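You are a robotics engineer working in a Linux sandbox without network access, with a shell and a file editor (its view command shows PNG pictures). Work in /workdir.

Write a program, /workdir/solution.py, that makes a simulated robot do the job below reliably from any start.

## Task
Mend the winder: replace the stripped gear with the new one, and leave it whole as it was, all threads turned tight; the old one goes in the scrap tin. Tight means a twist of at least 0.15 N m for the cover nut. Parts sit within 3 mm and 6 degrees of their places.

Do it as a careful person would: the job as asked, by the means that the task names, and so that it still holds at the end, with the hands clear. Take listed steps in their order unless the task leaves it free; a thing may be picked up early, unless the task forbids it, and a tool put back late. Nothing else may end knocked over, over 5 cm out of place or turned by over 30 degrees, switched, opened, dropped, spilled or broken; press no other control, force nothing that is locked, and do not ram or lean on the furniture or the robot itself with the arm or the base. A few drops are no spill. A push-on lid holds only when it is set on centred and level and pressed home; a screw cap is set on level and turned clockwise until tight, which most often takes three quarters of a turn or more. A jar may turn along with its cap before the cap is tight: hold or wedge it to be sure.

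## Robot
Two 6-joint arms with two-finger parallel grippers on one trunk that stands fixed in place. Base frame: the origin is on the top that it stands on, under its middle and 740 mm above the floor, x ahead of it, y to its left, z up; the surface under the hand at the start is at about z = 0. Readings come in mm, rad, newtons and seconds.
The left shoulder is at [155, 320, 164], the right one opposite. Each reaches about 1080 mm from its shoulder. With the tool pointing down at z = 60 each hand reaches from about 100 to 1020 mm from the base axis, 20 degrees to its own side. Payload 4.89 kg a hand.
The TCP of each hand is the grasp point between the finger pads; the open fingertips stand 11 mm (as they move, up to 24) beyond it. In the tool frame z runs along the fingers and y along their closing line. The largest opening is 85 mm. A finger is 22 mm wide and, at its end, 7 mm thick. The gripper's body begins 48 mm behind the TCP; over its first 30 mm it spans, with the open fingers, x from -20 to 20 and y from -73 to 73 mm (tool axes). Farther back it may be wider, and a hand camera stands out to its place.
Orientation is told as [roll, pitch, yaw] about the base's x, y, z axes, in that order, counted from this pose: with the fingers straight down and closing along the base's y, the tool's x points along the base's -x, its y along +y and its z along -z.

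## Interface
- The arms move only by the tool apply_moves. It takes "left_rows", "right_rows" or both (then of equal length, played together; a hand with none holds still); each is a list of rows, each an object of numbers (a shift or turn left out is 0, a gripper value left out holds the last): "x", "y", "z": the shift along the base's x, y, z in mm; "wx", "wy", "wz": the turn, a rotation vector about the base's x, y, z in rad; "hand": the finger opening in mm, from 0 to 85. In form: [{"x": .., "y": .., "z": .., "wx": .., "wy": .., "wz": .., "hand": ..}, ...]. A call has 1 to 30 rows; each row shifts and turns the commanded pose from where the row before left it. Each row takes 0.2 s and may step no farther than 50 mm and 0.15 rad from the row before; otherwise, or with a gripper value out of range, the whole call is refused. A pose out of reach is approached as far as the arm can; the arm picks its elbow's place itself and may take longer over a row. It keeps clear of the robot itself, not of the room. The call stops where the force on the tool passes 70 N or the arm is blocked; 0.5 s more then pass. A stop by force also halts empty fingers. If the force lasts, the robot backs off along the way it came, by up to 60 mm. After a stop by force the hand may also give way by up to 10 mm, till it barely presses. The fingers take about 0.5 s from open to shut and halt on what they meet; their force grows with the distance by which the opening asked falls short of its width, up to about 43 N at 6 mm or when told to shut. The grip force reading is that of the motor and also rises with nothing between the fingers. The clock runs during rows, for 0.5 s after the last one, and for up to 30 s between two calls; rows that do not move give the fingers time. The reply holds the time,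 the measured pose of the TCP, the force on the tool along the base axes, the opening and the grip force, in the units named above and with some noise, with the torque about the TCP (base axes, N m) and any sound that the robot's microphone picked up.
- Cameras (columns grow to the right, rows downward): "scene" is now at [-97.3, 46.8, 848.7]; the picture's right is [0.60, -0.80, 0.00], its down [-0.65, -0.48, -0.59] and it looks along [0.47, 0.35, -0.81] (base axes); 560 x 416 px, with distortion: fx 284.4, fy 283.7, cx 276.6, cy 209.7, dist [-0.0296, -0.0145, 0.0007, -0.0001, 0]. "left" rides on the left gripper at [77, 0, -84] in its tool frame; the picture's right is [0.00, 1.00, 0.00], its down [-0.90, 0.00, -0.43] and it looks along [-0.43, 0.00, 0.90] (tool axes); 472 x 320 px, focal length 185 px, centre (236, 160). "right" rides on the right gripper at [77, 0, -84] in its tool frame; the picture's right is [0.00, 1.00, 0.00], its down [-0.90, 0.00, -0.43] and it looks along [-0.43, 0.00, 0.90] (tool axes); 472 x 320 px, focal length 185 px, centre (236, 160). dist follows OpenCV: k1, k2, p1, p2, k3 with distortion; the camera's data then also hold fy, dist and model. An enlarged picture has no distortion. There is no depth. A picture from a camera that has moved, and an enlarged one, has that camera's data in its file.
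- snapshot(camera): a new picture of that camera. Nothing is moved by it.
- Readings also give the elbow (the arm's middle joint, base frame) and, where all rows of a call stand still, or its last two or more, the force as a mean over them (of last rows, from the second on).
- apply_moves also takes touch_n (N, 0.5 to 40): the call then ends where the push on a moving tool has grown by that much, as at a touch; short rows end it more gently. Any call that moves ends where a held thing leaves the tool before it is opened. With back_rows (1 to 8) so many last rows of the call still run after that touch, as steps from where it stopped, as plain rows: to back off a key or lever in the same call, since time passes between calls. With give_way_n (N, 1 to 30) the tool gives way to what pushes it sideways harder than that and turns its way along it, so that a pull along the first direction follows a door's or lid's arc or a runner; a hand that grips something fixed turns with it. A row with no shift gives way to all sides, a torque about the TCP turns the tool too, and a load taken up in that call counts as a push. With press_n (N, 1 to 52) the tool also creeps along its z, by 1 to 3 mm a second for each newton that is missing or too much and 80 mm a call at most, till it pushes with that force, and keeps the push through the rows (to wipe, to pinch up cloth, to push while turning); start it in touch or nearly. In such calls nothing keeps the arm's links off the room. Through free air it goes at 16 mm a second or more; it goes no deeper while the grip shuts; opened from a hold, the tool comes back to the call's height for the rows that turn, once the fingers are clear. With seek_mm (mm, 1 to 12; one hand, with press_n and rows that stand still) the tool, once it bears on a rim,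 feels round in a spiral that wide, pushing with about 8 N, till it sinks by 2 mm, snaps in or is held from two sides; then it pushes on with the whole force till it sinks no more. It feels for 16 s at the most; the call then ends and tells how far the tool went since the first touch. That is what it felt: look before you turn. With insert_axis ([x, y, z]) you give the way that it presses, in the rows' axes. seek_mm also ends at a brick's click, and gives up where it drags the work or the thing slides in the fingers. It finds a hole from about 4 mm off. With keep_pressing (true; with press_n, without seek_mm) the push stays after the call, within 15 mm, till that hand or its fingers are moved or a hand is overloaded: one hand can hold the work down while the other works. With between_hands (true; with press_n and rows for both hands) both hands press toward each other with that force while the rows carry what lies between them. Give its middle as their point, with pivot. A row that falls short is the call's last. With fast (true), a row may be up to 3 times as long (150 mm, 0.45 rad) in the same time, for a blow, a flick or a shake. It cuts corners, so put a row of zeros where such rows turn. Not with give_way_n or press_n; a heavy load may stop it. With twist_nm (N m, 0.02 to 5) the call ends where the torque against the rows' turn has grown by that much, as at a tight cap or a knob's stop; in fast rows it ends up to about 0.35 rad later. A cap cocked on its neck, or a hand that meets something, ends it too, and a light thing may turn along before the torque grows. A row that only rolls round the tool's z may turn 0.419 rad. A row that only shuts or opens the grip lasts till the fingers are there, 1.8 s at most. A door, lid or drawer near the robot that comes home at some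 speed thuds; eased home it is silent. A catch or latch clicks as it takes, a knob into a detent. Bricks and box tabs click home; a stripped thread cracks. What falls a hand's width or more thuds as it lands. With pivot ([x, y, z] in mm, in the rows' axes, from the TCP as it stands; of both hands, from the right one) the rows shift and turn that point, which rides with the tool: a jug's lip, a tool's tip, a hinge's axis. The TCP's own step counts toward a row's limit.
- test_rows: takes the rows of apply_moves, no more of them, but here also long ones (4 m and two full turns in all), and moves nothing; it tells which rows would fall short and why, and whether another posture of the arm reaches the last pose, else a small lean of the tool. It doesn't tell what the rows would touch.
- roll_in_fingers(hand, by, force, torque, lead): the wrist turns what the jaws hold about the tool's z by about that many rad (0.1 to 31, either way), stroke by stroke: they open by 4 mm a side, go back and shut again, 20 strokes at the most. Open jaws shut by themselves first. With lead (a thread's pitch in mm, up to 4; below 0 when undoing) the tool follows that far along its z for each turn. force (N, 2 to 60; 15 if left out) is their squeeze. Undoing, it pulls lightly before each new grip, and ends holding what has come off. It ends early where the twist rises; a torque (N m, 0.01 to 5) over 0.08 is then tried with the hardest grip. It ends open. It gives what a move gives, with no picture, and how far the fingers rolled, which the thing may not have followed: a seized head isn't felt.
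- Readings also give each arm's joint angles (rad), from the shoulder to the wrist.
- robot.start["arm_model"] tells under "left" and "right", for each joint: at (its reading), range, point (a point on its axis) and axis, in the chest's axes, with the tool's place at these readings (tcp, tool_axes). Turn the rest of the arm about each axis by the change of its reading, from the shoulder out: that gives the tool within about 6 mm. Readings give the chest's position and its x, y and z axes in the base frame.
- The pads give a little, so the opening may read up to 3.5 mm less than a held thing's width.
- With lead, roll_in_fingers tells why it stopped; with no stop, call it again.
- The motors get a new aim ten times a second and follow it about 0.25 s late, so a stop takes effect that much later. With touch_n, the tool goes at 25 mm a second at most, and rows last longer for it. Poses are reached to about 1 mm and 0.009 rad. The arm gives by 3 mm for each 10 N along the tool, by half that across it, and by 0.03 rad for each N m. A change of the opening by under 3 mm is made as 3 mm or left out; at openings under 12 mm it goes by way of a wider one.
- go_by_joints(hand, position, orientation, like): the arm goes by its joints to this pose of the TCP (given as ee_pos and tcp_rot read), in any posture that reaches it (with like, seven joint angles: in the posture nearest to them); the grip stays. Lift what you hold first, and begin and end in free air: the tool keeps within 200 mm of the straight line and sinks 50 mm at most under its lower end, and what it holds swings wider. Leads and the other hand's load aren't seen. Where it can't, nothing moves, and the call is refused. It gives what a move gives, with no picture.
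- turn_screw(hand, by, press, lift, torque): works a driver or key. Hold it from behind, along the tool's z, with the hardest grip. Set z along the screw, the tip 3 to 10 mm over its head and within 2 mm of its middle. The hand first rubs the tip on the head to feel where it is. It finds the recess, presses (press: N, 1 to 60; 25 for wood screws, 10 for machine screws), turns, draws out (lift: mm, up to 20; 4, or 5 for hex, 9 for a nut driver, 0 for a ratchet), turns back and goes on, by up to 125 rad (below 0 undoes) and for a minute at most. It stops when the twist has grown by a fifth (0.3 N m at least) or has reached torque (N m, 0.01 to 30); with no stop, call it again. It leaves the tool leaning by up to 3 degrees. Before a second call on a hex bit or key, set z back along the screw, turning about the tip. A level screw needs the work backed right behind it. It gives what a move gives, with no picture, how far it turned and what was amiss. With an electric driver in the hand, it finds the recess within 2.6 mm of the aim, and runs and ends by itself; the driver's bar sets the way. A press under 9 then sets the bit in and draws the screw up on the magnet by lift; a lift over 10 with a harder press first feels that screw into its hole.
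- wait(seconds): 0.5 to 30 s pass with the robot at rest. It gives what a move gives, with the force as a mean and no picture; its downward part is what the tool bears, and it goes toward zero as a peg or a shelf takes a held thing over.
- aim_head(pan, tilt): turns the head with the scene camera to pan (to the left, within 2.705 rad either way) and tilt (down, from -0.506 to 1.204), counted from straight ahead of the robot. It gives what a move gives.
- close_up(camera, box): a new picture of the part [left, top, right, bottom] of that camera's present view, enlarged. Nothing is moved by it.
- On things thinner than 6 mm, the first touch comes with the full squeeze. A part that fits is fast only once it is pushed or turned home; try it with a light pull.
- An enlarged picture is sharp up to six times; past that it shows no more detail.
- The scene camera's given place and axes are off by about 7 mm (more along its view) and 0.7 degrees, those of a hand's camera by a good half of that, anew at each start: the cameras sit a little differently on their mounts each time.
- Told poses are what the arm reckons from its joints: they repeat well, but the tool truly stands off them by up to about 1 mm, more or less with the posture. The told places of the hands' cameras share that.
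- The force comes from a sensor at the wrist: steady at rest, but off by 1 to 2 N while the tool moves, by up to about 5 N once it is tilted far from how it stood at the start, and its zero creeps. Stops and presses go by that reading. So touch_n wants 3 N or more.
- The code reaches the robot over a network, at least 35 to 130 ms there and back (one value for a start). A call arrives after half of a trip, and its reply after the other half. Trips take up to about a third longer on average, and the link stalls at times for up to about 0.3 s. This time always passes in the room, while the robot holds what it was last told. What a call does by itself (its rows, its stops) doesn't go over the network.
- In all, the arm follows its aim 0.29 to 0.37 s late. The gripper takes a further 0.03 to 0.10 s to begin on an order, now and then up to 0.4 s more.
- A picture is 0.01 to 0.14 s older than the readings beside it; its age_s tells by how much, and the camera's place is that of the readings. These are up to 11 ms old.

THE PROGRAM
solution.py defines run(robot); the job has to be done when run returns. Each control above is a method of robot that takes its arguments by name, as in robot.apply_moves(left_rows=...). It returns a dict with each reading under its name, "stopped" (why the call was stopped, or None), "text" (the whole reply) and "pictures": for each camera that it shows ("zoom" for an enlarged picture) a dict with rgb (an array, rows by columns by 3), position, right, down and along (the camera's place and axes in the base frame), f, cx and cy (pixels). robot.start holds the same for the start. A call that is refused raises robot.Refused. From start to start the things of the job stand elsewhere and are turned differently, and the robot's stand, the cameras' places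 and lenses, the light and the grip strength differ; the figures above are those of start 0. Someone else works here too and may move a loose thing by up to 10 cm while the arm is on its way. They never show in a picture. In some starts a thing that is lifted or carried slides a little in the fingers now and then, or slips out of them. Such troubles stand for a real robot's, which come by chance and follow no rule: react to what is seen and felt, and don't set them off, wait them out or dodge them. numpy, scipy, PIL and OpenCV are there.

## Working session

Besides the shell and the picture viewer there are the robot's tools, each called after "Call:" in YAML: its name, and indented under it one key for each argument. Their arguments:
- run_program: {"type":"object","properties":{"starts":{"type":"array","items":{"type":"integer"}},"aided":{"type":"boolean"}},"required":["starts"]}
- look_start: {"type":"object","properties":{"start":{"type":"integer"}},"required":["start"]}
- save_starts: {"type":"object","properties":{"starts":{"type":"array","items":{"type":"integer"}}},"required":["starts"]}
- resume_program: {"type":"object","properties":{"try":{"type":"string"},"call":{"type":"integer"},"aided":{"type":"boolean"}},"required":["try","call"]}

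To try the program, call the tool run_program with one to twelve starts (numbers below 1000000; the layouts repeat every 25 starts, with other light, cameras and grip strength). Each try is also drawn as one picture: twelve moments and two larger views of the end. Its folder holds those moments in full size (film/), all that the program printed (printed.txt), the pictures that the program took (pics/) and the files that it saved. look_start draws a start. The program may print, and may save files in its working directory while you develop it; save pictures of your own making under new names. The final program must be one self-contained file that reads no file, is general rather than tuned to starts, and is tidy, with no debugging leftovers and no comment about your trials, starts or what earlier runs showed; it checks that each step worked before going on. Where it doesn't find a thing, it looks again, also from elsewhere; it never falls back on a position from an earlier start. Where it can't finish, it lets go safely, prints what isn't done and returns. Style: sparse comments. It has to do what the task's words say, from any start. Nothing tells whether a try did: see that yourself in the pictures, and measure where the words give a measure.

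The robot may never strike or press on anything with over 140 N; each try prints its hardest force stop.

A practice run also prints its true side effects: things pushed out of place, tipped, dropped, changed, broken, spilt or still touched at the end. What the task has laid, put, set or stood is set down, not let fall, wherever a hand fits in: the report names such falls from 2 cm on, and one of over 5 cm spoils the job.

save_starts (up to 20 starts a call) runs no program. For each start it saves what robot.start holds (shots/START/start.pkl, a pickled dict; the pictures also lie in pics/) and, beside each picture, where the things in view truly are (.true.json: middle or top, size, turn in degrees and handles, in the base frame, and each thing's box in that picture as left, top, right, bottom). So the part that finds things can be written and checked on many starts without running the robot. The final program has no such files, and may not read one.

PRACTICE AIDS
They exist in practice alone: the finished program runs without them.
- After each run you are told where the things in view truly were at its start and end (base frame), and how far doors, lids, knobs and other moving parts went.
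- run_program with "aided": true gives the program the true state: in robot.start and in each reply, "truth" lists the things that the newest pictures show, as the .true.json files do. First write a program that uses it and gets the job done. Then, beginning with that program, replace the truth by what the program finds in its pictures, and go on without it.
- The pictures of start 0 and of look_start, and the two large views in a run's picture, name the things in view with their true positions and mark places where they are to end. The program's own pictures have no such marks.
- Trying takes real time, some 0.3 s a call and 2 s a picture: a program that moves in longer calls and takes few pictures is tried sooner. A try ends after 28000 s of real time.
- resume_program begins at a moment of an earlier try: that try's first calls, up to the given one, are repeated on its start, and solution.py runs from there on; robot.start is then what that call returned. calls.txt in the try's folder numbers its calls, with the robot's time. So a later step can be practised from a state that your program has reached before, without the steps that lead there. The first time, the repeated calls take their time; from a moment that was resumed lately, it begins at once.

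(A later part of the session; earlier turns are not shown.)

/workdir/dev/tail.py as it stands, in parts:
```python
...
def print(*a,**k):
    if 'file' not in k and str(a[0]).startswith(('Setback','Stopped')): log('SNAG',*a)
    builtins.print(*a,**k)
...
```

View /workdir/runs/037_start70016/film.png

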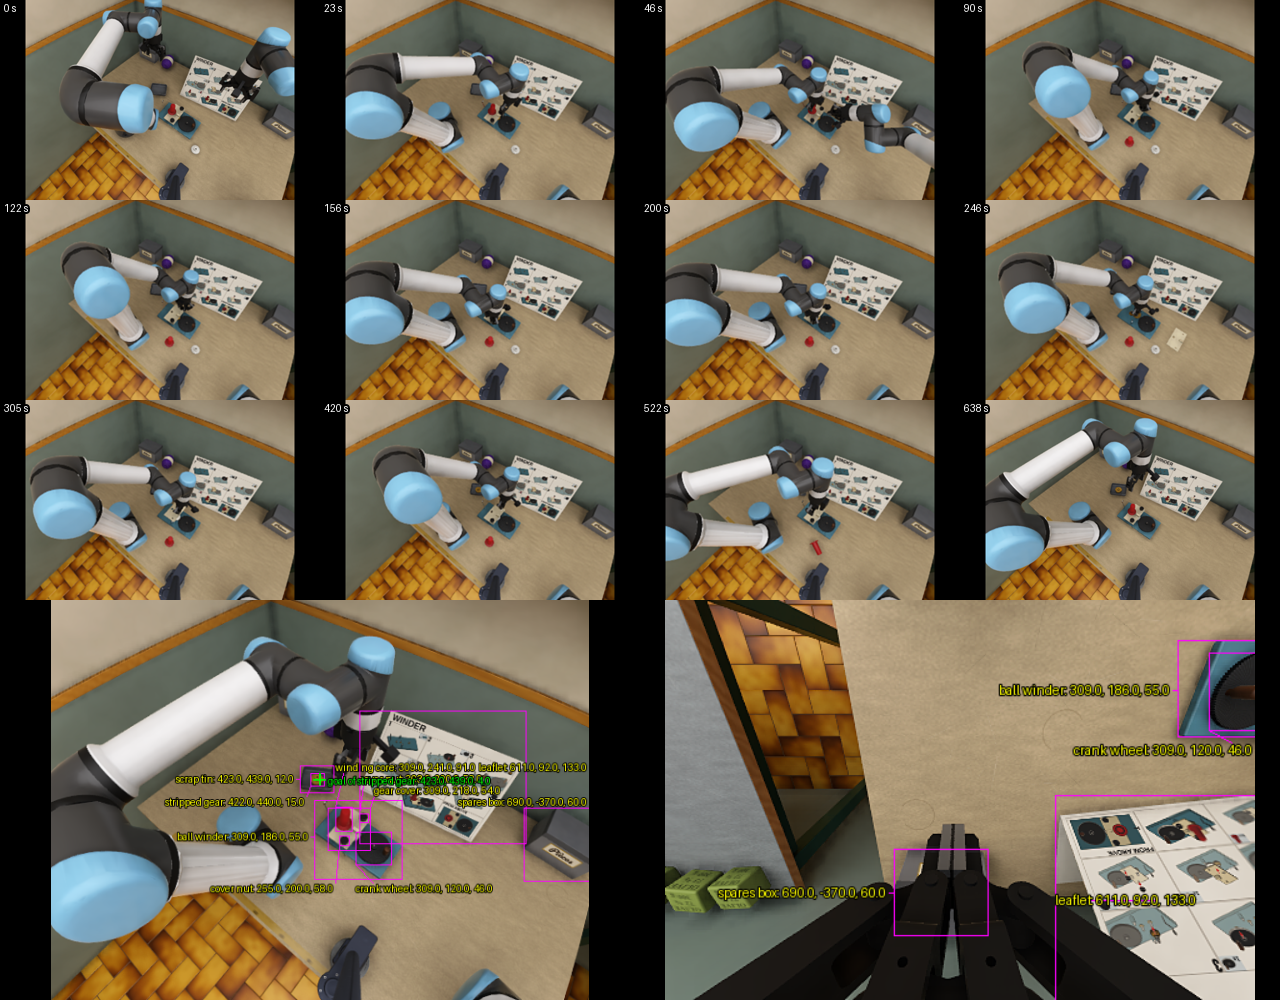

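Call:
run_program:
  starts: [72001,73002,74004,75006,76007,77010,78014,79015,80017,81018,82019,83023]

```text
start 72001: the program ran to its end; ended at 575 s after 356 calls; force stops 0; side effects: none; picture: runs/038_start72001/film.png
truly, at the start (base frame, mm): crank wheel middle [310.0, 120.0, 46.0], turned -90.0 degrees; spindle pinion middle [310.0, 240.0, 43.0], turned -90.0 degrees; gear middle [452.0, 129.0, 11.0], turned -147.0 degrees; gear cover middle [310.0, 217.0, 55.0], turned -90.0 degrees; cover nut middle [256.0, 200.0, 58.0], turned -90.0 degrees; cover nut middle [364.0, 200.0, 58.0], turned -90.0 degrees; winding core middle [310.0, 240.0, 91.0], turned -90.0 degrees; stripped gear middle [310.0, 200.0, 31.0], turned -90.0 degrees; scrap tin top [316.0, 507.0, 4.0], turned -118.0 degrees; spares box middle [690.0, 740.0, 60.0], turned -86.0 degrees; scrap tin middle [316.0, 507.0, 12.0], turned -118.0 degrees; practice yarn middle [690.0, 550.0, 44.0], turned -76.0 degrees; leaflet middle [639.0, 132.0, 133.0], turned -88.0 degrees; ball winder middle [310.0, 185.0, 55.0], turned -90.0 degrees
truly, at the end (base frame, mm): crank wheel middle [310.0, 120.0, 46.0], turned -90.0 degrees; gear middle [309.0, 200.0, 31.0], turned 167.0 degrees; gear cover middle [310.0, 217.0, 54.0], turned -90.0 degrees; cover nut middle [255.0, 200.0, 58.0], turned 21.0 degrees; cover nut middle [363.0, 200.0, 58.0], turned 74.0 degrees; winding core middle [309.0, 240.0, 91.0], turned -90.0 degrees; stripped gear middle [316.0, 505.0, 15.0], turned -45.0 degrees; scrap tin top [316.0, 507.0, 4.0], turned -118.0 degrees; ball winder middle [309.0, 186.0, 55.0], turned -90.0 degrees; scrap tin middle [316.0, 507.0, 12.0], turned -118.0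 degrees; spares box middle [690.0, -370.0, 60.0], turned -93.0 degrees; leaflet middle [639.0, 132.0, 133.0], turned -88.0 degrees
A cover nut is tightened to 0.42 N m.
A cover nut is tightened to 0.39 N m.
The winder is mended.

start 73002: the program ran to its end; ended at 648 s after 449 calls; force stops 0; side effects: none; picture: runs/038_start73002/film.png
truly, at the start (base frame, mm): crank wheel middle [260.0, 170.0, 46.0], turned -90.0 degrees; gear middle [387.0, 176.0, 11.0], turned -85.0 degrees; gear cover middle [260.0, 268.0, 55.0], turned -90.0 degrees; cover nut middle [206.0, 250.0, 58.0], turned -90.0 degrees; cover nut middle [314.0, 250.0, 58.0], turned -90.0 degrees; winding core middle [260.0, 290.0, 91.0], turned -90.0 degrees; scrap tin top [355.0, 493.0, 4.0], turned -121.0 degrees; practice yarn middle [640.0, 600.0, 44.0], turned -76.0 degrees; spares box middle [640.0, 790.0, 60.0], turned -86.0 degrees; leaflet middle [553.0, 263.0, 133.0], turned -88.0 degrees; scrap tin middle [355.0, 493.0, 12.0], turned -121.0 degrees
truly, at the end (base frame, mm): crank wheel middle [259.0, 171.0, 46.0], turned -90.0 degrees; gear middle [259.0, 251.0, 31.0], turned -129.0 degrees; gear cover middle [259.0, 269.0, 55.0], turned -90.0 degrees; cover nut middle [205.0, 251.0, 58.0], turned -55.0 degrees; cover nut middle [313.0, 251.0, 58.0], turned 31.0 degrees; winding core middle [259.0, 291.0, 91.0], turned -90.0 degrees; stripped gear middle [355.0, 492.0, 15.0], turned -45.0 degrees; scrap tin top [355.0, 493.0, 4.0], turned -121.0 degrees; ball winder middle [259.0, 237.0, 55.0], turned -90.0 degrees; leaflet middle [553.0, 263.0, 133.0], turned -88.0 degrees; spares box middle [640.0, -320.0, 60.0], turned -93.0 degrees; scrap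 tin middle [355.0, 493.0, 12.0], turned -121.0 degrees
A cover nut is tightened to 0.32 N m.
A cover nut is tightened to 0.40 N m.
The winder is mended.

start 74004: the program ran to its end; ended at 588 s after 373 calls; force stops 0; side effects: none; picture: runs/038_start74004/film.png
truly, at the start (base frame, mm): crank wheel middle [310.0, 120.0, 46.0], turned -90.0 degrees; spindle pinion middle [310.0, 240.0, 43.0], turned -90.0 degrees; gear middle [149.0, 106.0, 11.0], turned -179.0 degrees; gear cover middle [310.0, 217.0, 55.0], turned -90.0 degrees; cover nut middle [256.0, 200.0, 58.0], turned -90.0 degrees; cover nut middle [364.0, 200.0, 58.0], turned -90.0 degrees; winding core middle [310.0, 240.0, 91.0], turned -90.0 degrees; stripped gear middle [310.0, 200.0, 31.0], turned -90.0 degrees; scrap tin top [228.0, 450.0, 4.0], turned -91.0 degrees; practice yarn middle [690.0, 550.0, 44.0], turned -76.0 degrees; leaflet middle [628.0, 140.0, 133.0], turned -84.0 degrees; spares box middle [690.0, 740.0, 60.0], turned -86.0 degrees; ball winder middle [310.0, 185.0, 55.0], turned -90.0 degrees; scrap tin middle [228.0, 450.0, 12.0], turned -91.0 degrees
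truly, at the end (base frame, mm): crank wheel middle [310.0, 121.0, 46.0], turned -90.0 degrees; gear middle [310.0, 201.0, 31.0], turned -179.0 degrees; gear cover middle [310.0, 219.0, 54.0], turned -90.0 degrees; cover nut middle [256.0, 201.0, 58.0], turned 64.0 degrees; cover nut middle [364.0, 201.0, 58.0], turned 67.0 degrees; winding core middle [310.0, 241.0, 91.0], turned -90.0 degrees; stripped gear middle [234.0, 450.0, 15.0], turned 1.0 degrees; scrap tin top [228.0, 450.0, 4.0], turned -91.0 degrees; ball winder middle [310.0, 186.0, 55.0], turned -90.0 degrees; scrap tin middle [228.0, 450.0, 12.0], turned -91.0 degrees; leaflet middle [628.0, 140.0, 133.0], turned -84.0 degrees; spares box middle [690.0, -370.0, 60.0], turned -93.0 degrees
A cover nut is tightened to 0.30 N m.
A cover nut is tightened to 0.36 N m.
The winder is mended.

start 75006: the program ran to its end; ended at 568 s after 355 calls; force stops 0; side effects: none; picture: runs/038_start75006/film.png
truly, at the start (base frame, mm): crank wheel middle [310.0, 120.0, 46.0], turned -90.0 degrees; spindle pinion middle [310.0, 240.0, 43.0], turned -90.0 degrees; gear middle [117.0, 106.0, 11.0], turned 65.0 degrees; gear cover middle [310.0, 217.0, 55.0], turned -90.0 degrees; cover nut middle [256.0, 200.0, 58.0], turned -90.0 degrees; cover nut middle [364.0, 200.0, 58.0], turned -90.0 degrees; winding core middle [310.0, 240.0, 91.0], turned -90.0 degrees; stripped gear middle [310.0, 200.0, 31.0], turned -90.0 degrees; leaflet middle [606.0, 177.0, 133.0], turned -82.0 degrees; ball winder middle [310.0, 185.0, 55.0], turned -90.0 degrees; practice yarn middle [690.0, 550.0, 44.0], turned -76.0 degrees; spares box middle [690.0, 740.0, 60.0], turned -86.0 degrees; scrap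 tin middle [255.0, 501.0, 12.0], turned -85.0 degrees
truly, at the end (base frame, mm): crank wheel middle [310.0, 120.0, 46.0], turned -90.0 degrees; gear middle [310.0, 200.0, 31.0], turned 63.0 degrees; gear cover middle [310.0, 218.0, 54.0], turned -90.0 degrees; cover nut middle [256.0, 200.0, 58.0], turned 52.0 degrees; cover nut middle [364.0, 200.0, 58.0], turned 4.0 degrees; winding core middle [310.0, 240.0, 91.0], turned -90.0 degrees; stripped gear middle [256.0, 500.0, 15.0], turned 0.0 degrees; scrap tin top [255.0, 501.0, 4.0], turned -85.0 degrees; ball winder middle [310.0, 185.0, 55.0], turned -90.0 degrees; leaflet middle [606.0, 177.0, 133.0], turned -82.0 degrees; scrap tin middle [255.0, 501.0, 12.0], turned -85.0 degrees; spares box middle [690.0, -370.0, 60.0], turned -93.0 degrees
A cover nut is tightened to 0.47 N m.
A cover nut is tightened to 0.30 N m.
The winder is mended.

start 76007: the program ran to its end; ended at 630 s after 435 calls; force stops 0; side effects: none; picture: runs/038_start76007/film.png
truly, at the start (base frame, mm): crank wheel middle [260.0, 170.0, 46.0], turned -90.0 degrees; spindle pinion middle [260.0, 290.0, 43.0], turned -90.0 degrees; gear middle [402.0, 89.0, 11.0], turned -173.0 degrees; gear cover middle [260.0, 267.0, 55.0], turned -90.0 degrees; cover nut middle [206.0, 250.0, 58.0], turned -90.0 degrees; cover nut middle [314.0, 250.0, 58.0], turned -90.0 degrees; winding core middle [260.0, 290.0, 91.0], turned -90.0 degrees; stripped gear middle [260.0, 250.0, 31.0], turned -90.0 degrees; scrap tin top [304.0, 471.0, 4.0], turned -108.0 degrees; scrap tin middle [304.0, 471.0, 12.0], turned -108.0 degrees; practice yarn middle [640.0, 600.0, 44.0], turned -76.0 degrees; leaflet middle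 [590.0, 236.0, 133.0], turned -85.0 degrees; spares box middle [640.0, 790.0, 60.0], turned -86.0 degrees; ball winder middle [260.0, 235.0, 55.0], turned -90.0 degrees
truly, at the end (base frame, mm): crank wheel middle [259.0, 170.0, 46.0], turned -90.0 degrees; gear middle [259.0, 251.0, 31.0], turned 141.0 degrees; gear cover middle [259.0, 268.0, 54.0], turned -90.0 degrees; cover nut middle [205.0, 250.0, 58.0], turned -10.0 degrees; cover nut middle [313.0, 250.0, 58.0], turned 32.0 degrees; winding core middle [259.0, 290.0, 91.0], turned -90.0 degrees; stripped gear middle [304.0, 470.0, 15.0], turned -45.0 degrees; scrap tin top [304.0, 471.0, 4.0], turned -108.0 degrees; ball winder middle [259.0, 236.0, 55.0], turned -90.0 degrees; scrap tin middle [304.0, 471.0, 12.0], turned -108.0 degrees; spares box middle [640.0, -320.0, 60.0], turned -93.0 degrees; leaflet middle [590.0, 236.0, 133.0], turned -85.0 degrees
A cover nut is tightened to 0.35 N m.
A cover nut is tightened to 0.49 N m.
The winder is mended.

start 77010: the program ran to its end; ended at 585 s after 421 calls; force stops 0; side effects: none; picture: runs/038_start77010/film.png
truly, at the start (base frame, mm): crank wheel middle [260.0, 170.0, 46.0], turned -90.0 degrees; spindle pinion middle [260.0, 290.0, 43.0], turned -90.0 degrees; gear middle [411.0, 150.0, 11.0], turned -135.0 degrees; gear cover middle [260.0, 267.0, 55.0], turned -90.0 degrees; cover nut middle [206.0, 250.0, 58.0], turned -90.0 degrees; cover nut middle [314.0, 250.0, 58.0], turned -90.0 degrees; winding core middle [260.0, 290.0, 91.0], turned -90.0 degrees; stripped gear middle [260.0, 250.0, 31.0], turned -90.0 degrees; scrap tin top [340.0, 473.0, 4.0], turned -50.0 degrees; practice yarn middle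 [640.0, 600.0, 44.0], turned -76.0 degrees; spares box middle [640.0, 790.0, 60.0], turned -86.0 degrees; ball winder middle [260.0, 235.0, 55.0], turned -90.0 degrees; leaflet middle [589.0, 292.0, 133.0], turned -92.0 degrees; scrap tin middle [340.0, 473.0, 12.0], turned -50.0 degrees
truly, at the end (base frame, mm): crank wheel middle [260.0, 170.0, 46.0], turned -90.0 degrees; gear middle [259.0, 249.0, 31.0], turned -180.0 degrees; gear cover middle [260.0, 267.0, 55.0], turned -90.0 degrees; cover nut middle [206.0, 249.0, 58.0], turned -9.0 degrees; cover nut middle [314.0, 250.0, 58.0], turned 22.0 degrees; winding core middle [260.0, 289.0, 91.0], turned -90.0 degrees; stripped gear middle [338.0, 472.0, 15.0], turned -45.0 degrees; scrap tin top [340.0, 473.0, 4.0], turned -50.0 degrees; ball winder middle [260.0, 235.0, 55.0], turned -90.0 degrees; scrap tin middle [340.0, 473.0, 12.0], turned -50.0 degrees; spares box middle [640.0, -320.0, 60.0], turned -93.0 degrees; leaflet middle [589.0, 292.0, 133.0], turned -92.0 degrees
A cover nut is tightened to 0.30 N m.
A cover nut is tightened to 0.35 N m.
The winder is mended.

start 78014: the program ran to its end; ended at 567 s after 370 calls; force stops 0; side effects: none; picture: runs/038_start78014/film.png
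truly, at the start (base frame, mm): crank wheel middle [310.0, 120.0, 46.0], turned -90.0 degrees; spindle pinion middle [310.0, 240.0, 43.0], turned -90.0 degrees; gear middle [142.0, 258.0, 11.0], turned 67.0 degrees; gear cover middle [310.0, 218.0, 55.0], turned -90.0 degrees; cover nut middle [256.0, 200.0, 58.0], turned -90.0 degrees; cover nut middle [364.0, 200.0, 58.0], turned -90.0 degrees; winding core middle [310.0, 240.0, 91.0], turned -90.0 degrees; stripped gear middle [310.0, 200.0, 31.0], turned -90.0 degrees; scrap tin top [451.0, 415.0, 4.0], turned -111.0 degrees; scrap tin middle [451.0, 415.0, 12.0], turned -111.0 degrees; practice yarn middle [690.0, 550.0, 44.0], turned -76.0 degrees; leaflet middle [623.0, 73.0, 133.0], turned -93.0 degrees; spares box middle [690.0, 740.0, 60.0], turned -86.0 degrees; ball winder middle [310.0, 185.0, 55.0], turned -90.0 degrees
truly, at the end (base frame, mm): crank wheel middle [310.0, 120.0, 46.0], turned -90.0 degrees; gear middle [310.0, 199.0, 31.0], turned 21.0 degrees; gear cover middle [310.0, 216.0, 54.0], turned -90.0 degrees; cover nut middle [256.0, 199.0, 58.0], turned 55.0 degrees; cover nut middle [364.0, 200.0, 58.0], turned 61.0 degrees; winding core middle [310.0, 239.0, 91.0], turned -90.0 degrees; stripped gear middle [449.0, 414.0, 15.0], turned -45.0 degrees; scrap tin top [451.0, 415.0, 4.0], turned -111.0 degrees; ball winder middle [310.0, 185.0, 55.0], turned -90.0 degrees; scrap tin middle [451.0, 415.0, 12.0], turned -111.0 degrees; spares box middle [690.0, -370.0, 60.0], turned -93.0 degrees; leaflet middle [623.0, 73.0, 133.0], turned -93.0 degrees
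A cover nut is tightened to 0.34 N m.
A cover nut is tightened to 0.40 N m.
The winder is mended.

start 79015: the program ran to its end; ended at 554 s after 361 calls; force stops 0; side effects: none; picture: runs/038_start79015/film.png
truly, at the start (base frame, mm): crank wheel middle [310.0, 120.0, 46.0], turned -90.0 degrees; spindle pinion middle [310.0, 240.0, 43.0], turned -90.0 degrees; gear middle [429.0, 72.0, 11.0], turned -74.0 degrees; gear cover middle [310.0, 217.0, 55.0], turned -90.0 degrees; cover nut middle [256.0, 200.0, 58.0], turned -90.0 degrees; cover nut middle [364.0, 200.0, 58.0], turned -90.0 degrees; winding core middle [310.0, 240.0, 91.0], turned -90.0 degrees; stripped gear middle [310.0, 200.0, 31.0], turned -90.0 degrees; scrap tin top [293.0, 491.0, 4.0], turned -54.0 degrees; scrap tin middle [293.0, 491.0, 12.0], turned -54.0 degrees; ball winder middle [310.0, 185.0, 55.0], turned -90.0 degrees; leaflet middle [581.0, 263.0, 133.0], turned -90.0 degrees; practice yarn middle [690.0, 550.0, 44.0], turned -76.0 degrees; spares box middle [690.0, 740.0, 60.0], turned -86.0 degrees
truly, at the end (base frame, mm): crank wheel middle [310.0, 121.0, 46.0], turned -90.0 degrees; gear middle [309.0, 201.0, 31.0], turned -120.0 degrees; gear cover middle [309.0, 218.0, 54.0], turned -90.0 degrees; cover nut middle [256.0, 201.0, 58.0], turned 20.0 degrees; cover nut middle [364.0, 201.0, 58.0], turned 71.0 degrees; winding core middle [309.0, 240.0, 91.0], turned -90.0 degrees; stripped gear middle [293.0, 489.0, 15.0], turned -45.0 degrees; scrap tin top [293.0, 491.0, 4.0], turned -54.0 degrees; ball winder middle [310.0, 186.0, 55.0], turned -90.0 degrees; leaflet middle [581.0, 263.0, 133.0], turned -90.0 degrees; scrap tin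 middle [293.0, 491.0, 12.0], turned -54.0 degrees; spares box middle [690.0, -370.0, 60.0], turned -93.0 degrees
A cover nut is tightened to 0.35 N m.
A cover nut is tightened to 0.50 N m.
The winder is mended.

start 80017: the program ran to its end; ended at 552 s after 353 calls; force stops 0; side effects: none; picture: runs/038_start80017/film.png
truly, at the start (base frame, mm): crank wheel middle [310.0, 120.0, 46.0], turned -90.0 degrees; spindle pinion middle [310.0, 240.0, 43.0], turned -90.0 degrees; gear middle [439.0, 154.0, 11.0], turned -75.0 degrees; gear cover middle [310.0, 217.0, 55.0], turned -90.0 degrees; cover nut middle [256.0, 200.0, 58.0], turned -90.0 degrees; cover nut middle [364.0, 200.0, 58.0], turned -90.0 degrees; winding core middle [310.0, 240.0, 91.0], turned -90.0 degrees; stripped gear middle [310.0, 200.0, 31.0], turned -90.0 degrees; scrap tin top [381.0, 460.0, 4.0], turned -60.0 degrees; leaflet middle [615.0, 115.0, 133.0], turned -84.0 degrees; ball winder middle [310.0, 185.0, 55.0], turned -90.0 degrees; practice yarn middle [690.0, 550.0, 44.0], turned -76.0 degrees; scrap tin middle [381.0, 460.0, 12.0], turned -60.0 degrees; spares box middle [690.0, 740.0, 60.0], turned -86.0 degrees
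truly, at the end (base frame, mm): crank wheel middle [310.0, 120.0, 46.0], turned -90.0 degrees; gear middle [310.0, 200.0, 31.0], turned -120.0 degrees; gear cover middle [311.0, 217.0, 54.0], turned -90.0 degrees; cover nut middle [256.0, 200.0, 58.0], turned 18.0 degrees; cover nut middle [364.0, 200.0, 58.0], turned 23.0 degrees; winding core middle [310.0, 240.0, 91.0], turned -90.0 degrees; stripped gear middle [383.0, 460.0, 15.0], turned -45.0 degrees; scrap tin top [381.0, 460.0, 4.0], turned -60.0 degrees; ball winder middle [310.0, 185.0, 55.0], turned -90.0 degrees; scrap tin middle [381.0, 460.0, 12.0], turned -60.0 degrees; leaflet middle [615.0, 115.0, 133.0], turned -84.0 degrees; spares box middle [690.0, -370.0, 60.0], turned -93.0 degrees
A cover nut is tightened to 0.49 N m.
A cover nut is tightened to 0.30 N m.
The winder is mended.

start 81018: the program ran to its end; ended at 544 s after 356 calls; force stops 0; side effects: none; picture: runs/038_start81018/film.png
truly, at the start (base frame, mm): crank wheel middle [310.0, 120.0, 46.0], turned -90.0 degrees; spindle pinion middle [310.0, 240.0, 43.0], turned -90.0 degrees; gear middle [191.0, -56.0, 11.0], turned -155.0 degrees; gear cover middle [310.0, 218.0, 55.0], turned -90.0 degrees; cover nut middle [256.0, 200.0, 58.0], turned -90.0 degrees; cover nut middle [364.0, 200.0, 58.0], turned -90.0 degrees; winding core middle [310.0, 240.0, 91.0], turned -90.0 degrees; stripped gear middle [310.0, 200.0, 31.0], turned -90.0 degrees; scrap tin top [429.0, 433.0, 4.0], turned -65.0 degrees; ball winder middle [310.0, 185.0, 55.0], turned -90.0 degrees; practice yarn middle [690.0, 550.0, 44.0], turned -76.0 degrees; leaflet middle [666.0, 156.0, 133.0], turned -91.0 degrees; spares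 box middle [690.0, 740.0, 60.0], turned -86.0 degrees; scrap tin middle [429.0, 433.0, 12.0], turned -65.0 degrees
truly, at the end (base frame, mm): crank wheel middle [309.0, 120.0, 46.0], turned -90.0 degrees; gear middle [309.0, 200.0, 31.0], turned -170.0 degrees; gear cover middle [309.0, 217.0, 54.0], turned -90.0 degrees; cover nut middle [255.0, 200.0, 58.0], turned 53.0 degrees; cover nut middle [363.0, 200.0, 58.0], turned 78.0 degrees; winding core middle [309.0, 240.0, 91.0], turned -89.0 degrees; stripped gear middle [429.0, 433.0, 15.0], turned -45.0 degrees; scrap tin top [429.0, 433.0, 4.0], turned -65.0 degrees; ball winder middle [309.0, 185.0, 55.0], turned -90.0 degrees; scrap tin middle [429.0, 433.0, 12.0], turned -65.0 degrees; spares box middle [690.0, -370.0, 60.0], turned -93.0 degrees; leaflet middle [666.0, 156.0, 133.0], turned -91.0 degrees
A cover nut is tightened to 0.44 N m.
A cover nut is tightened to 0.34 N m.
The winder is mended.

start 82019: the program ran to its end; ended at 815 s after 481 calls; force stops 0; side effects: none; picture: runs/038_start82019/film.png
truly, at the start (base frame, mm): crank wheel middle [310.0, 120.0, 46.0], turned -90.0 degrees; gear middle [116.0, -29.0, 11.0], turned -169.0 degrees; gear cover middle [310.0, 218.0, 55.0], turned -90.0 degrees; cover nut middle [256.0, 200.0, 58.0], turned -90.0 degrees; cover nut middle [364.0, 200.0, 58.0], turned -90.0 degrees; winding core middle [310.0, 240.0, 91.0], turned -90.0 degrees; stripped gear middle [310.0, 200.0, 31.0], turned -90.0 degrees; leaflet middle [574.0, 253.0, 133.0], turned -100.0 degrees; practice yarn middle [690.0, 550.0, 44.0], turned -76.0 degrees; spares box middle [690.0, 740.0, 60.0], turned -86.0 degrees; ball winder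 middle [310.0, 185.0, 55.0], turned -90.0 degrees; scrap tin middle [242.0, 415.0, 12.0], turned -93.0 degrees
truly, at the end (base frame, mm): crank wheel middle [309.0, 121.0, 46.0], turned -90.0 degrees; gear middle [310.0, 201.0, 31.0], turned -165.0 degrees; gear cover middle [310.0, 218.0, 54.0], turned -90.0 degrees; cover nut middle [256.0, 201.0, 58.0], turned 19.0 degrees; cover nut middle [364.0, 200.0, 58.0], turned 64.0 degrees; winding core middle [310.0, 241.0, 91.0], turned -90.0 degrees; stripped gear middle [250.0, 414.0, 15.0], turned -1.0 degrees; scrap tin top [242.0, 415.0, 4.0], turned -93.0 degrees; ball winder middle [310.0, 186.0, 55.0], turned -90.0 degrees; leaflet middle [574.0, 253.0, 133.0], turned -100.0 degrees; scrap tin middle [242.0, 415.0, 12.0], turned -93.0 degrees; spares box middle [690.0, -370.0, 60.0], turned -93.0 degrees
Setback: the stripped gear is not seen in the tin.
A cover nut is tightened to 0.40 N m.
Setback: the nut is not on its seat.
A cover nut is tightened to 0.32 N m.
A cover nut is tightened to 0.31 N m.
The winder is mended.

start 83023: the program ran to its end; ended at 559 s after 350 calls; force stops 0; side effects: none; picture: runs/038_start83023/film.png
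truly, at the start (base frame, mm): crank wheel middle [310.0, 170.0, 46.0], turned -90.0 degrees; gear middle [176.0, 161.0, 11.0], turned -150.0 degrees; gear cover middle [310.0, 267.0, 55.0], turned -90.0 degrees; cover nut middle [256.0, 250.0, 58.0], turned -90.0 degrees; cover nut middle [364.0, 250.0, 58.0], turned -90.0 degrees; winding core middle [310.0, 290.0, 91.0], turned -90.0 degrees; stripped gear middle [310.0, 250.0, 31.0], turned -90.0 degrees; scrap tin top [388.0, 562.0, 4.0], turned -79.0 degrees; scrap tin middle [388.0, 562.0, 12.0], turned -79.0 degrees; practice yarn middle [690.0, 600.0, 44.0], turned -76.0 degrees; leaflet middle [628.0, 195.0, 133.0], turned -96.0 degrees; ball winder middle [310.0, 235.0, 55.0], turned -90.0 degrees; spares box middle [690.0, 790.0, 60.0], turned -86.0 degrees
truly, at the end (base frame, mm): crank wheel middle [310.0, 170.0, 46.0], turned -90.0 degrees; gear middle [309.0, 250.0, 31.0], turned -164.0 degrees; gear cover middle [309.0, 267.0, 54.0], turned -90.0 degrees; cover nut middle [255.0, 249.0, 58.0], turned 29.0 degrees; cover nut middle [363.0, 250.0, 58.0], turned 68.0 degrees; winding core middle [309.0, 290.0, 91.0], turned -90.0 degrees; stripped gear middle [385.0, 561.0, 15.0], turned -45.0 degrees; scrap tin top [388.0, 562.0, 4.0], turned -79.0 degrees; ball winder middle [309.0, 235.0, 55.0], turned -90.0 degrees; leaflet middle [628.0, 195.0, 133.0], turned -96.0 degrees; spares box middle [690.0, -320.0, 60.0], turned -93.0 degrees; scrap tin middle [388.0, 562.0, 12.0], turned -79.0 degrees
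A cover nut is tightened to 0.37 N m.
A cover nut is tightened to 0.34 N m.
The winder is mended.
```

```bash
cd /workdir/runs/038_start82019; ls; ls pics | grep png | wc -l; cat printed.txt; grep -n -i -E "close_up|snapshot" calls.txt | cut -c1-110 | tail -48; cmp /workdir/solution.py /workdir/solution_037.py && echo same
```

```text
calls.txt
film
film.png
pics
printed.txt
solution.py
101
Setback: the stripped gear is not seen in the tin.
A cover nut is tightened to 0.40 N m.
Setback: the nut is not on its seat.
A cover nut is tightened to 0.32 N m.
A cover nut is tightened to 0.31 N m.
The winder is mended.
217:217 347.9 s snapshot
218:218 348.1 s close_up
221:221 351.5 s close_up
223:223 352.6 s close_up
231:231 364.5 s snapshot
232:232 364.7 s close_up
237:237 370.9 s snapshot
238:238 371.0 s close_up
241:241 374.1 s close_up
243:243 375.1 s close_up
251:251 386.5 s snapshot
252:252 386.6 s close_up
288:288 467.1 s snapshot
294:294 475.9 s snapshot
297:297 480.1 s snapshot
300:300 483.8 s snapshot
303:303 488.8 s snapshot
306:306 502.7 s close_up
309:309 507.7 s close_up
312:312 511.6 s close_up
315:315 516.1 s snapshot
316:316 516.3 s close_up
318:318 517.4 s snapshot
319:319 517.5 s close_up
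346:346 584.3 s snapshot
347:347 584.4 s close_up
382:382 661.6 s snapshot
383:383 661.8 s close_up
386:386 665.0 s close_up
388:388 666.0 s close_up
396:396 677.2 s snapshot
397:397 677.4 s close_up
439:439 763.9 s snapshot
440:440 764.0 s close_up
443:443 770.0 s close_up
446:446 772.2 s close_up
454:454 786.9 s close_up
455:455 787.0 s close_up
466:466 799.8 s close_up
467:467 799.9 s close_up
470:470 805.5 s snapshot
471:471 805.7 s close_up
472:472 805.8 s snapshot
473:473 806.0 s close_up
474:474 806.1 s snapshot
475:475 806.3 s close_up
476:476 806.4 s snapshot
477:477 806.6 s close_up
same
```

View /workdir/runs/038_start82019/film.png

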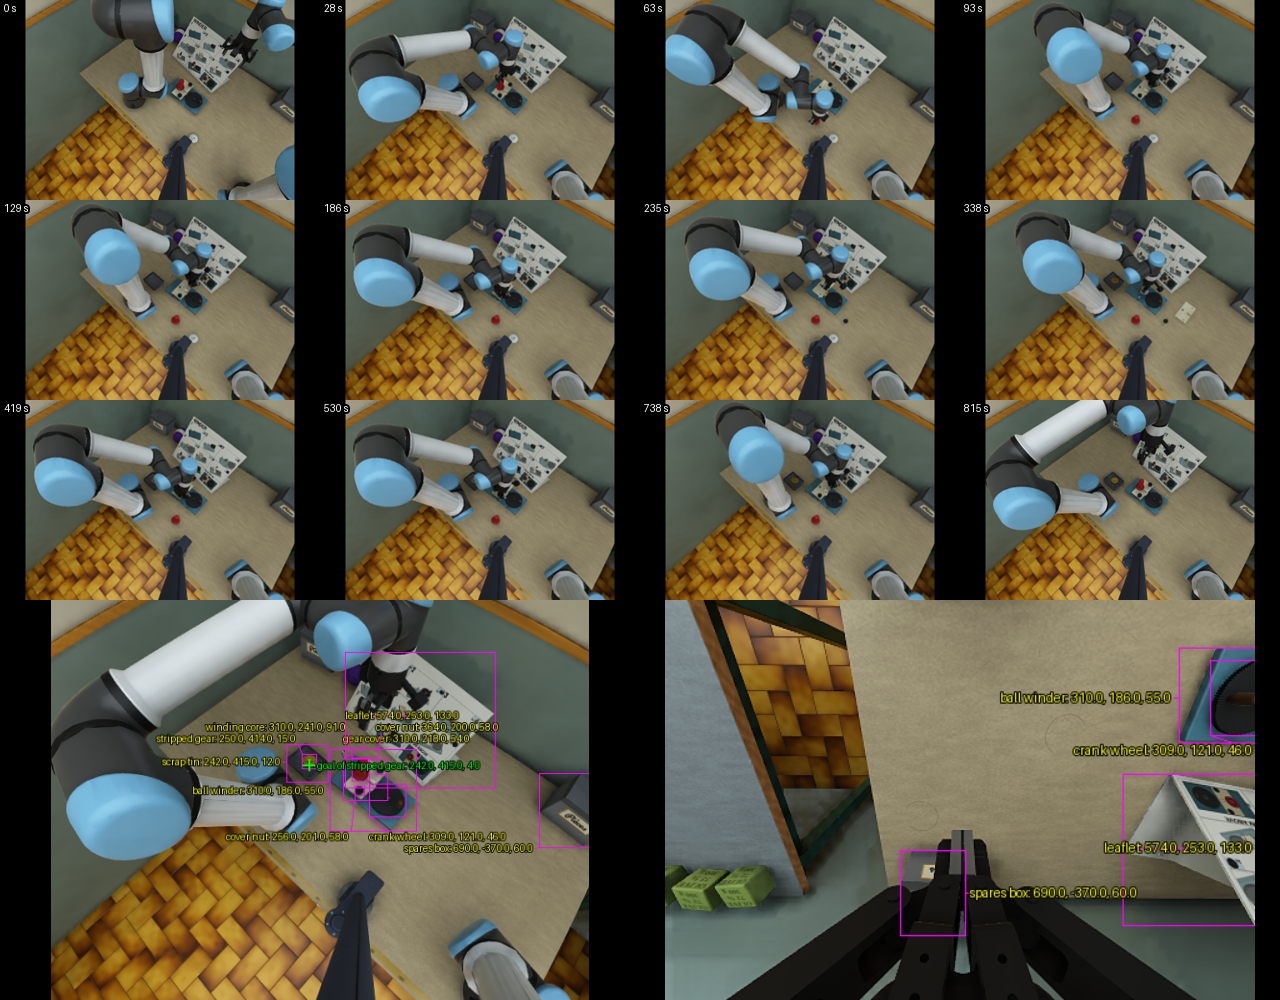

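```bash
cd /workdir/runs/038_start82019/pics; ls | grep png | tr '\n' ' ' | tail -c 900; python3 - <<'E'
from PIL import Image
import glob
fs=sorted(glob.glob('*.png'))
import re
calls=[l.split() for l in open('../calls.txt')]
pc=[int(c[0]) for c in calls if c and c[0].isdigit() and c[-1] in('snapshot','close_up')]
print(len(fs),len(pc))
m=dict(zip(pc,fs[-len(pc):]))
sel=[288,383,472,473,475,477]
W=Image.new('RGB',(472*3,320*2))
for i,k in enumerate(sel):
    print(k,m[k]); W.paste(Image.open(m[k]).convert('RGB').resize((472,320)),(472*(i%3),320*(i//3)))
W.save('/tmp/m82019.png')
E
```

```text
ng 159_zoom.png 165_zoom.png 172_zoom.png 176_left.png 177_zoom.png 180_left.png 181_zoom.png 186_zoom.png 191_zoom.png 193_zoom.png 198_zoom.png 205_left.png 208_left.png 211_left.png 215_zoom.png 218_zoom.png 221_zoom.png 224_zoom.png 228_zoom.png 236_left.png 237_zoom.png 251_left.png 252_zoom.png 255_zoom.png 257_zoom.png 266_left.png 267_zoom.png 272_left.png 273_zoom.png 276_zoom.png 278_zoom.png 287_left.png 288_zoom.png 327_left.png 334_left.png 337_left.png 340_left.png 343_left.png 347_zoom.png 350_zoom.png 353_zoom.png 356_left.png 357_zoom.png 359_left.png 360_zoom.png 389_left.png 390_zoom.png 427_left.png 428_zoom.png 432_zoom.png 434_zoom.png 442_left.png 443_zoom.png 487_left.png 488_zoom.png 491_zoom.png 494_zoom.png 503_zoom.png 504_zoom.png 515_zoom.png 516_zoom.png 519_left.png 520_zoom.png 521_left.png 522_zoom.png 523_left.png 524_zoom.png 525_left.png 526_zoom.png 101 98
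288 327_left.png
383 428_zoom.png
472 521_left.png
473 522_zoom.png
475 524_zoom.png
477 526_zoom.png
```

View /tmp/m82019.png

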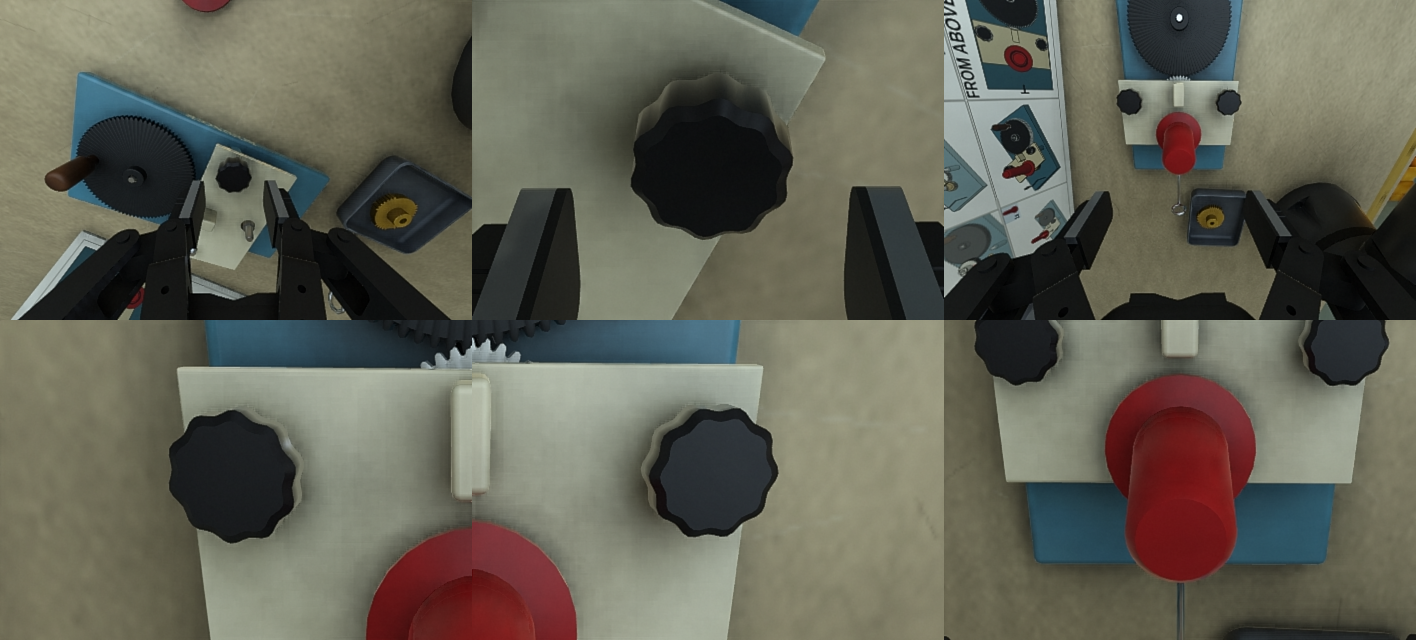

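```bash
cd /workdir; cmp solution.py runs/038_start82019/solution.py && cmp solution.py runs/037_start60003/solution.py && echo "identical to the tested file"; head -22 solution.py; grep -n "#" solution.py; grep -n -i -E "open\(|pickle|truth|trial|debug" solution.py; cat runs/03[78]_start*/printed.txt | grep -o "[0-9.]* N m" | sort | sed -n '1p;$p'; grep -H Setback runs/03[78]_start*/printed.txt
```

```text
identical to the tested file
"""Mends the ball winder: the left hand takes it apart and rebuilds it, the right one holds it down."""
import contextlib
import functools
import itertools
import math
import operator
from collections import namedtuple

import cv2
import numpy as np
from scipy.spatial import ConvexHull, cKDTree
from scipy.spatial.transform import Rotation

UP = np.array([0.0, 0.0, 1.0])
DOWN = np.diag([-1.0, 1.0, -1.0])
QUARTER = math.pi / 2
first = operator.itemgetter(0)


# Frames

def turn(vector):
20:# Frames
56:# Shapes: edges to look for, and convex blocks that hide things and must not be hit
132:# Vision
272:# Finding a part that may lie any way up, by its colour and its outline
415:# The parts; each has its origin at the middle of its underside, the winder and the cover on the gear's axis
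459:# A grip on a fallen part: how far up its axis, the fingers' gap, and 0 to close across the axis or QUARTER along it
586:        # A thing is taken to rise from its outline inward, and from its front backward right out to its sides.
600:# The arms; a hand's frame is upright when its fingers point down, with the camera on its -x side
812:# Looking and getting about
818:ROOMY = 1000  # cells of the chart on which the cover has room
1131:# The job
352:                    trial = self.rested(change @ frame)
353:                    mark, frame = max((mark, frame), (self.rate(trial), trial), key=first)
0.30 N m
0.51 N m
runs/037_start60003/printed.txt:Setback: the nut did not catch its thread.
runs/037_start65013/printed.txt:Setback: the new gear left the fingers.
runs/037_start66020/printed.txt:Setback: the cover left the fingers.
runs/037_start70016/printed.txt:Setback: the core left the fingers.
runs/038_start82019/printed.txt:Setback: the stripped gear is not seen in the tin.
runs/038_start82019/printed.txt:Setback: the nut is not on its seat.
```

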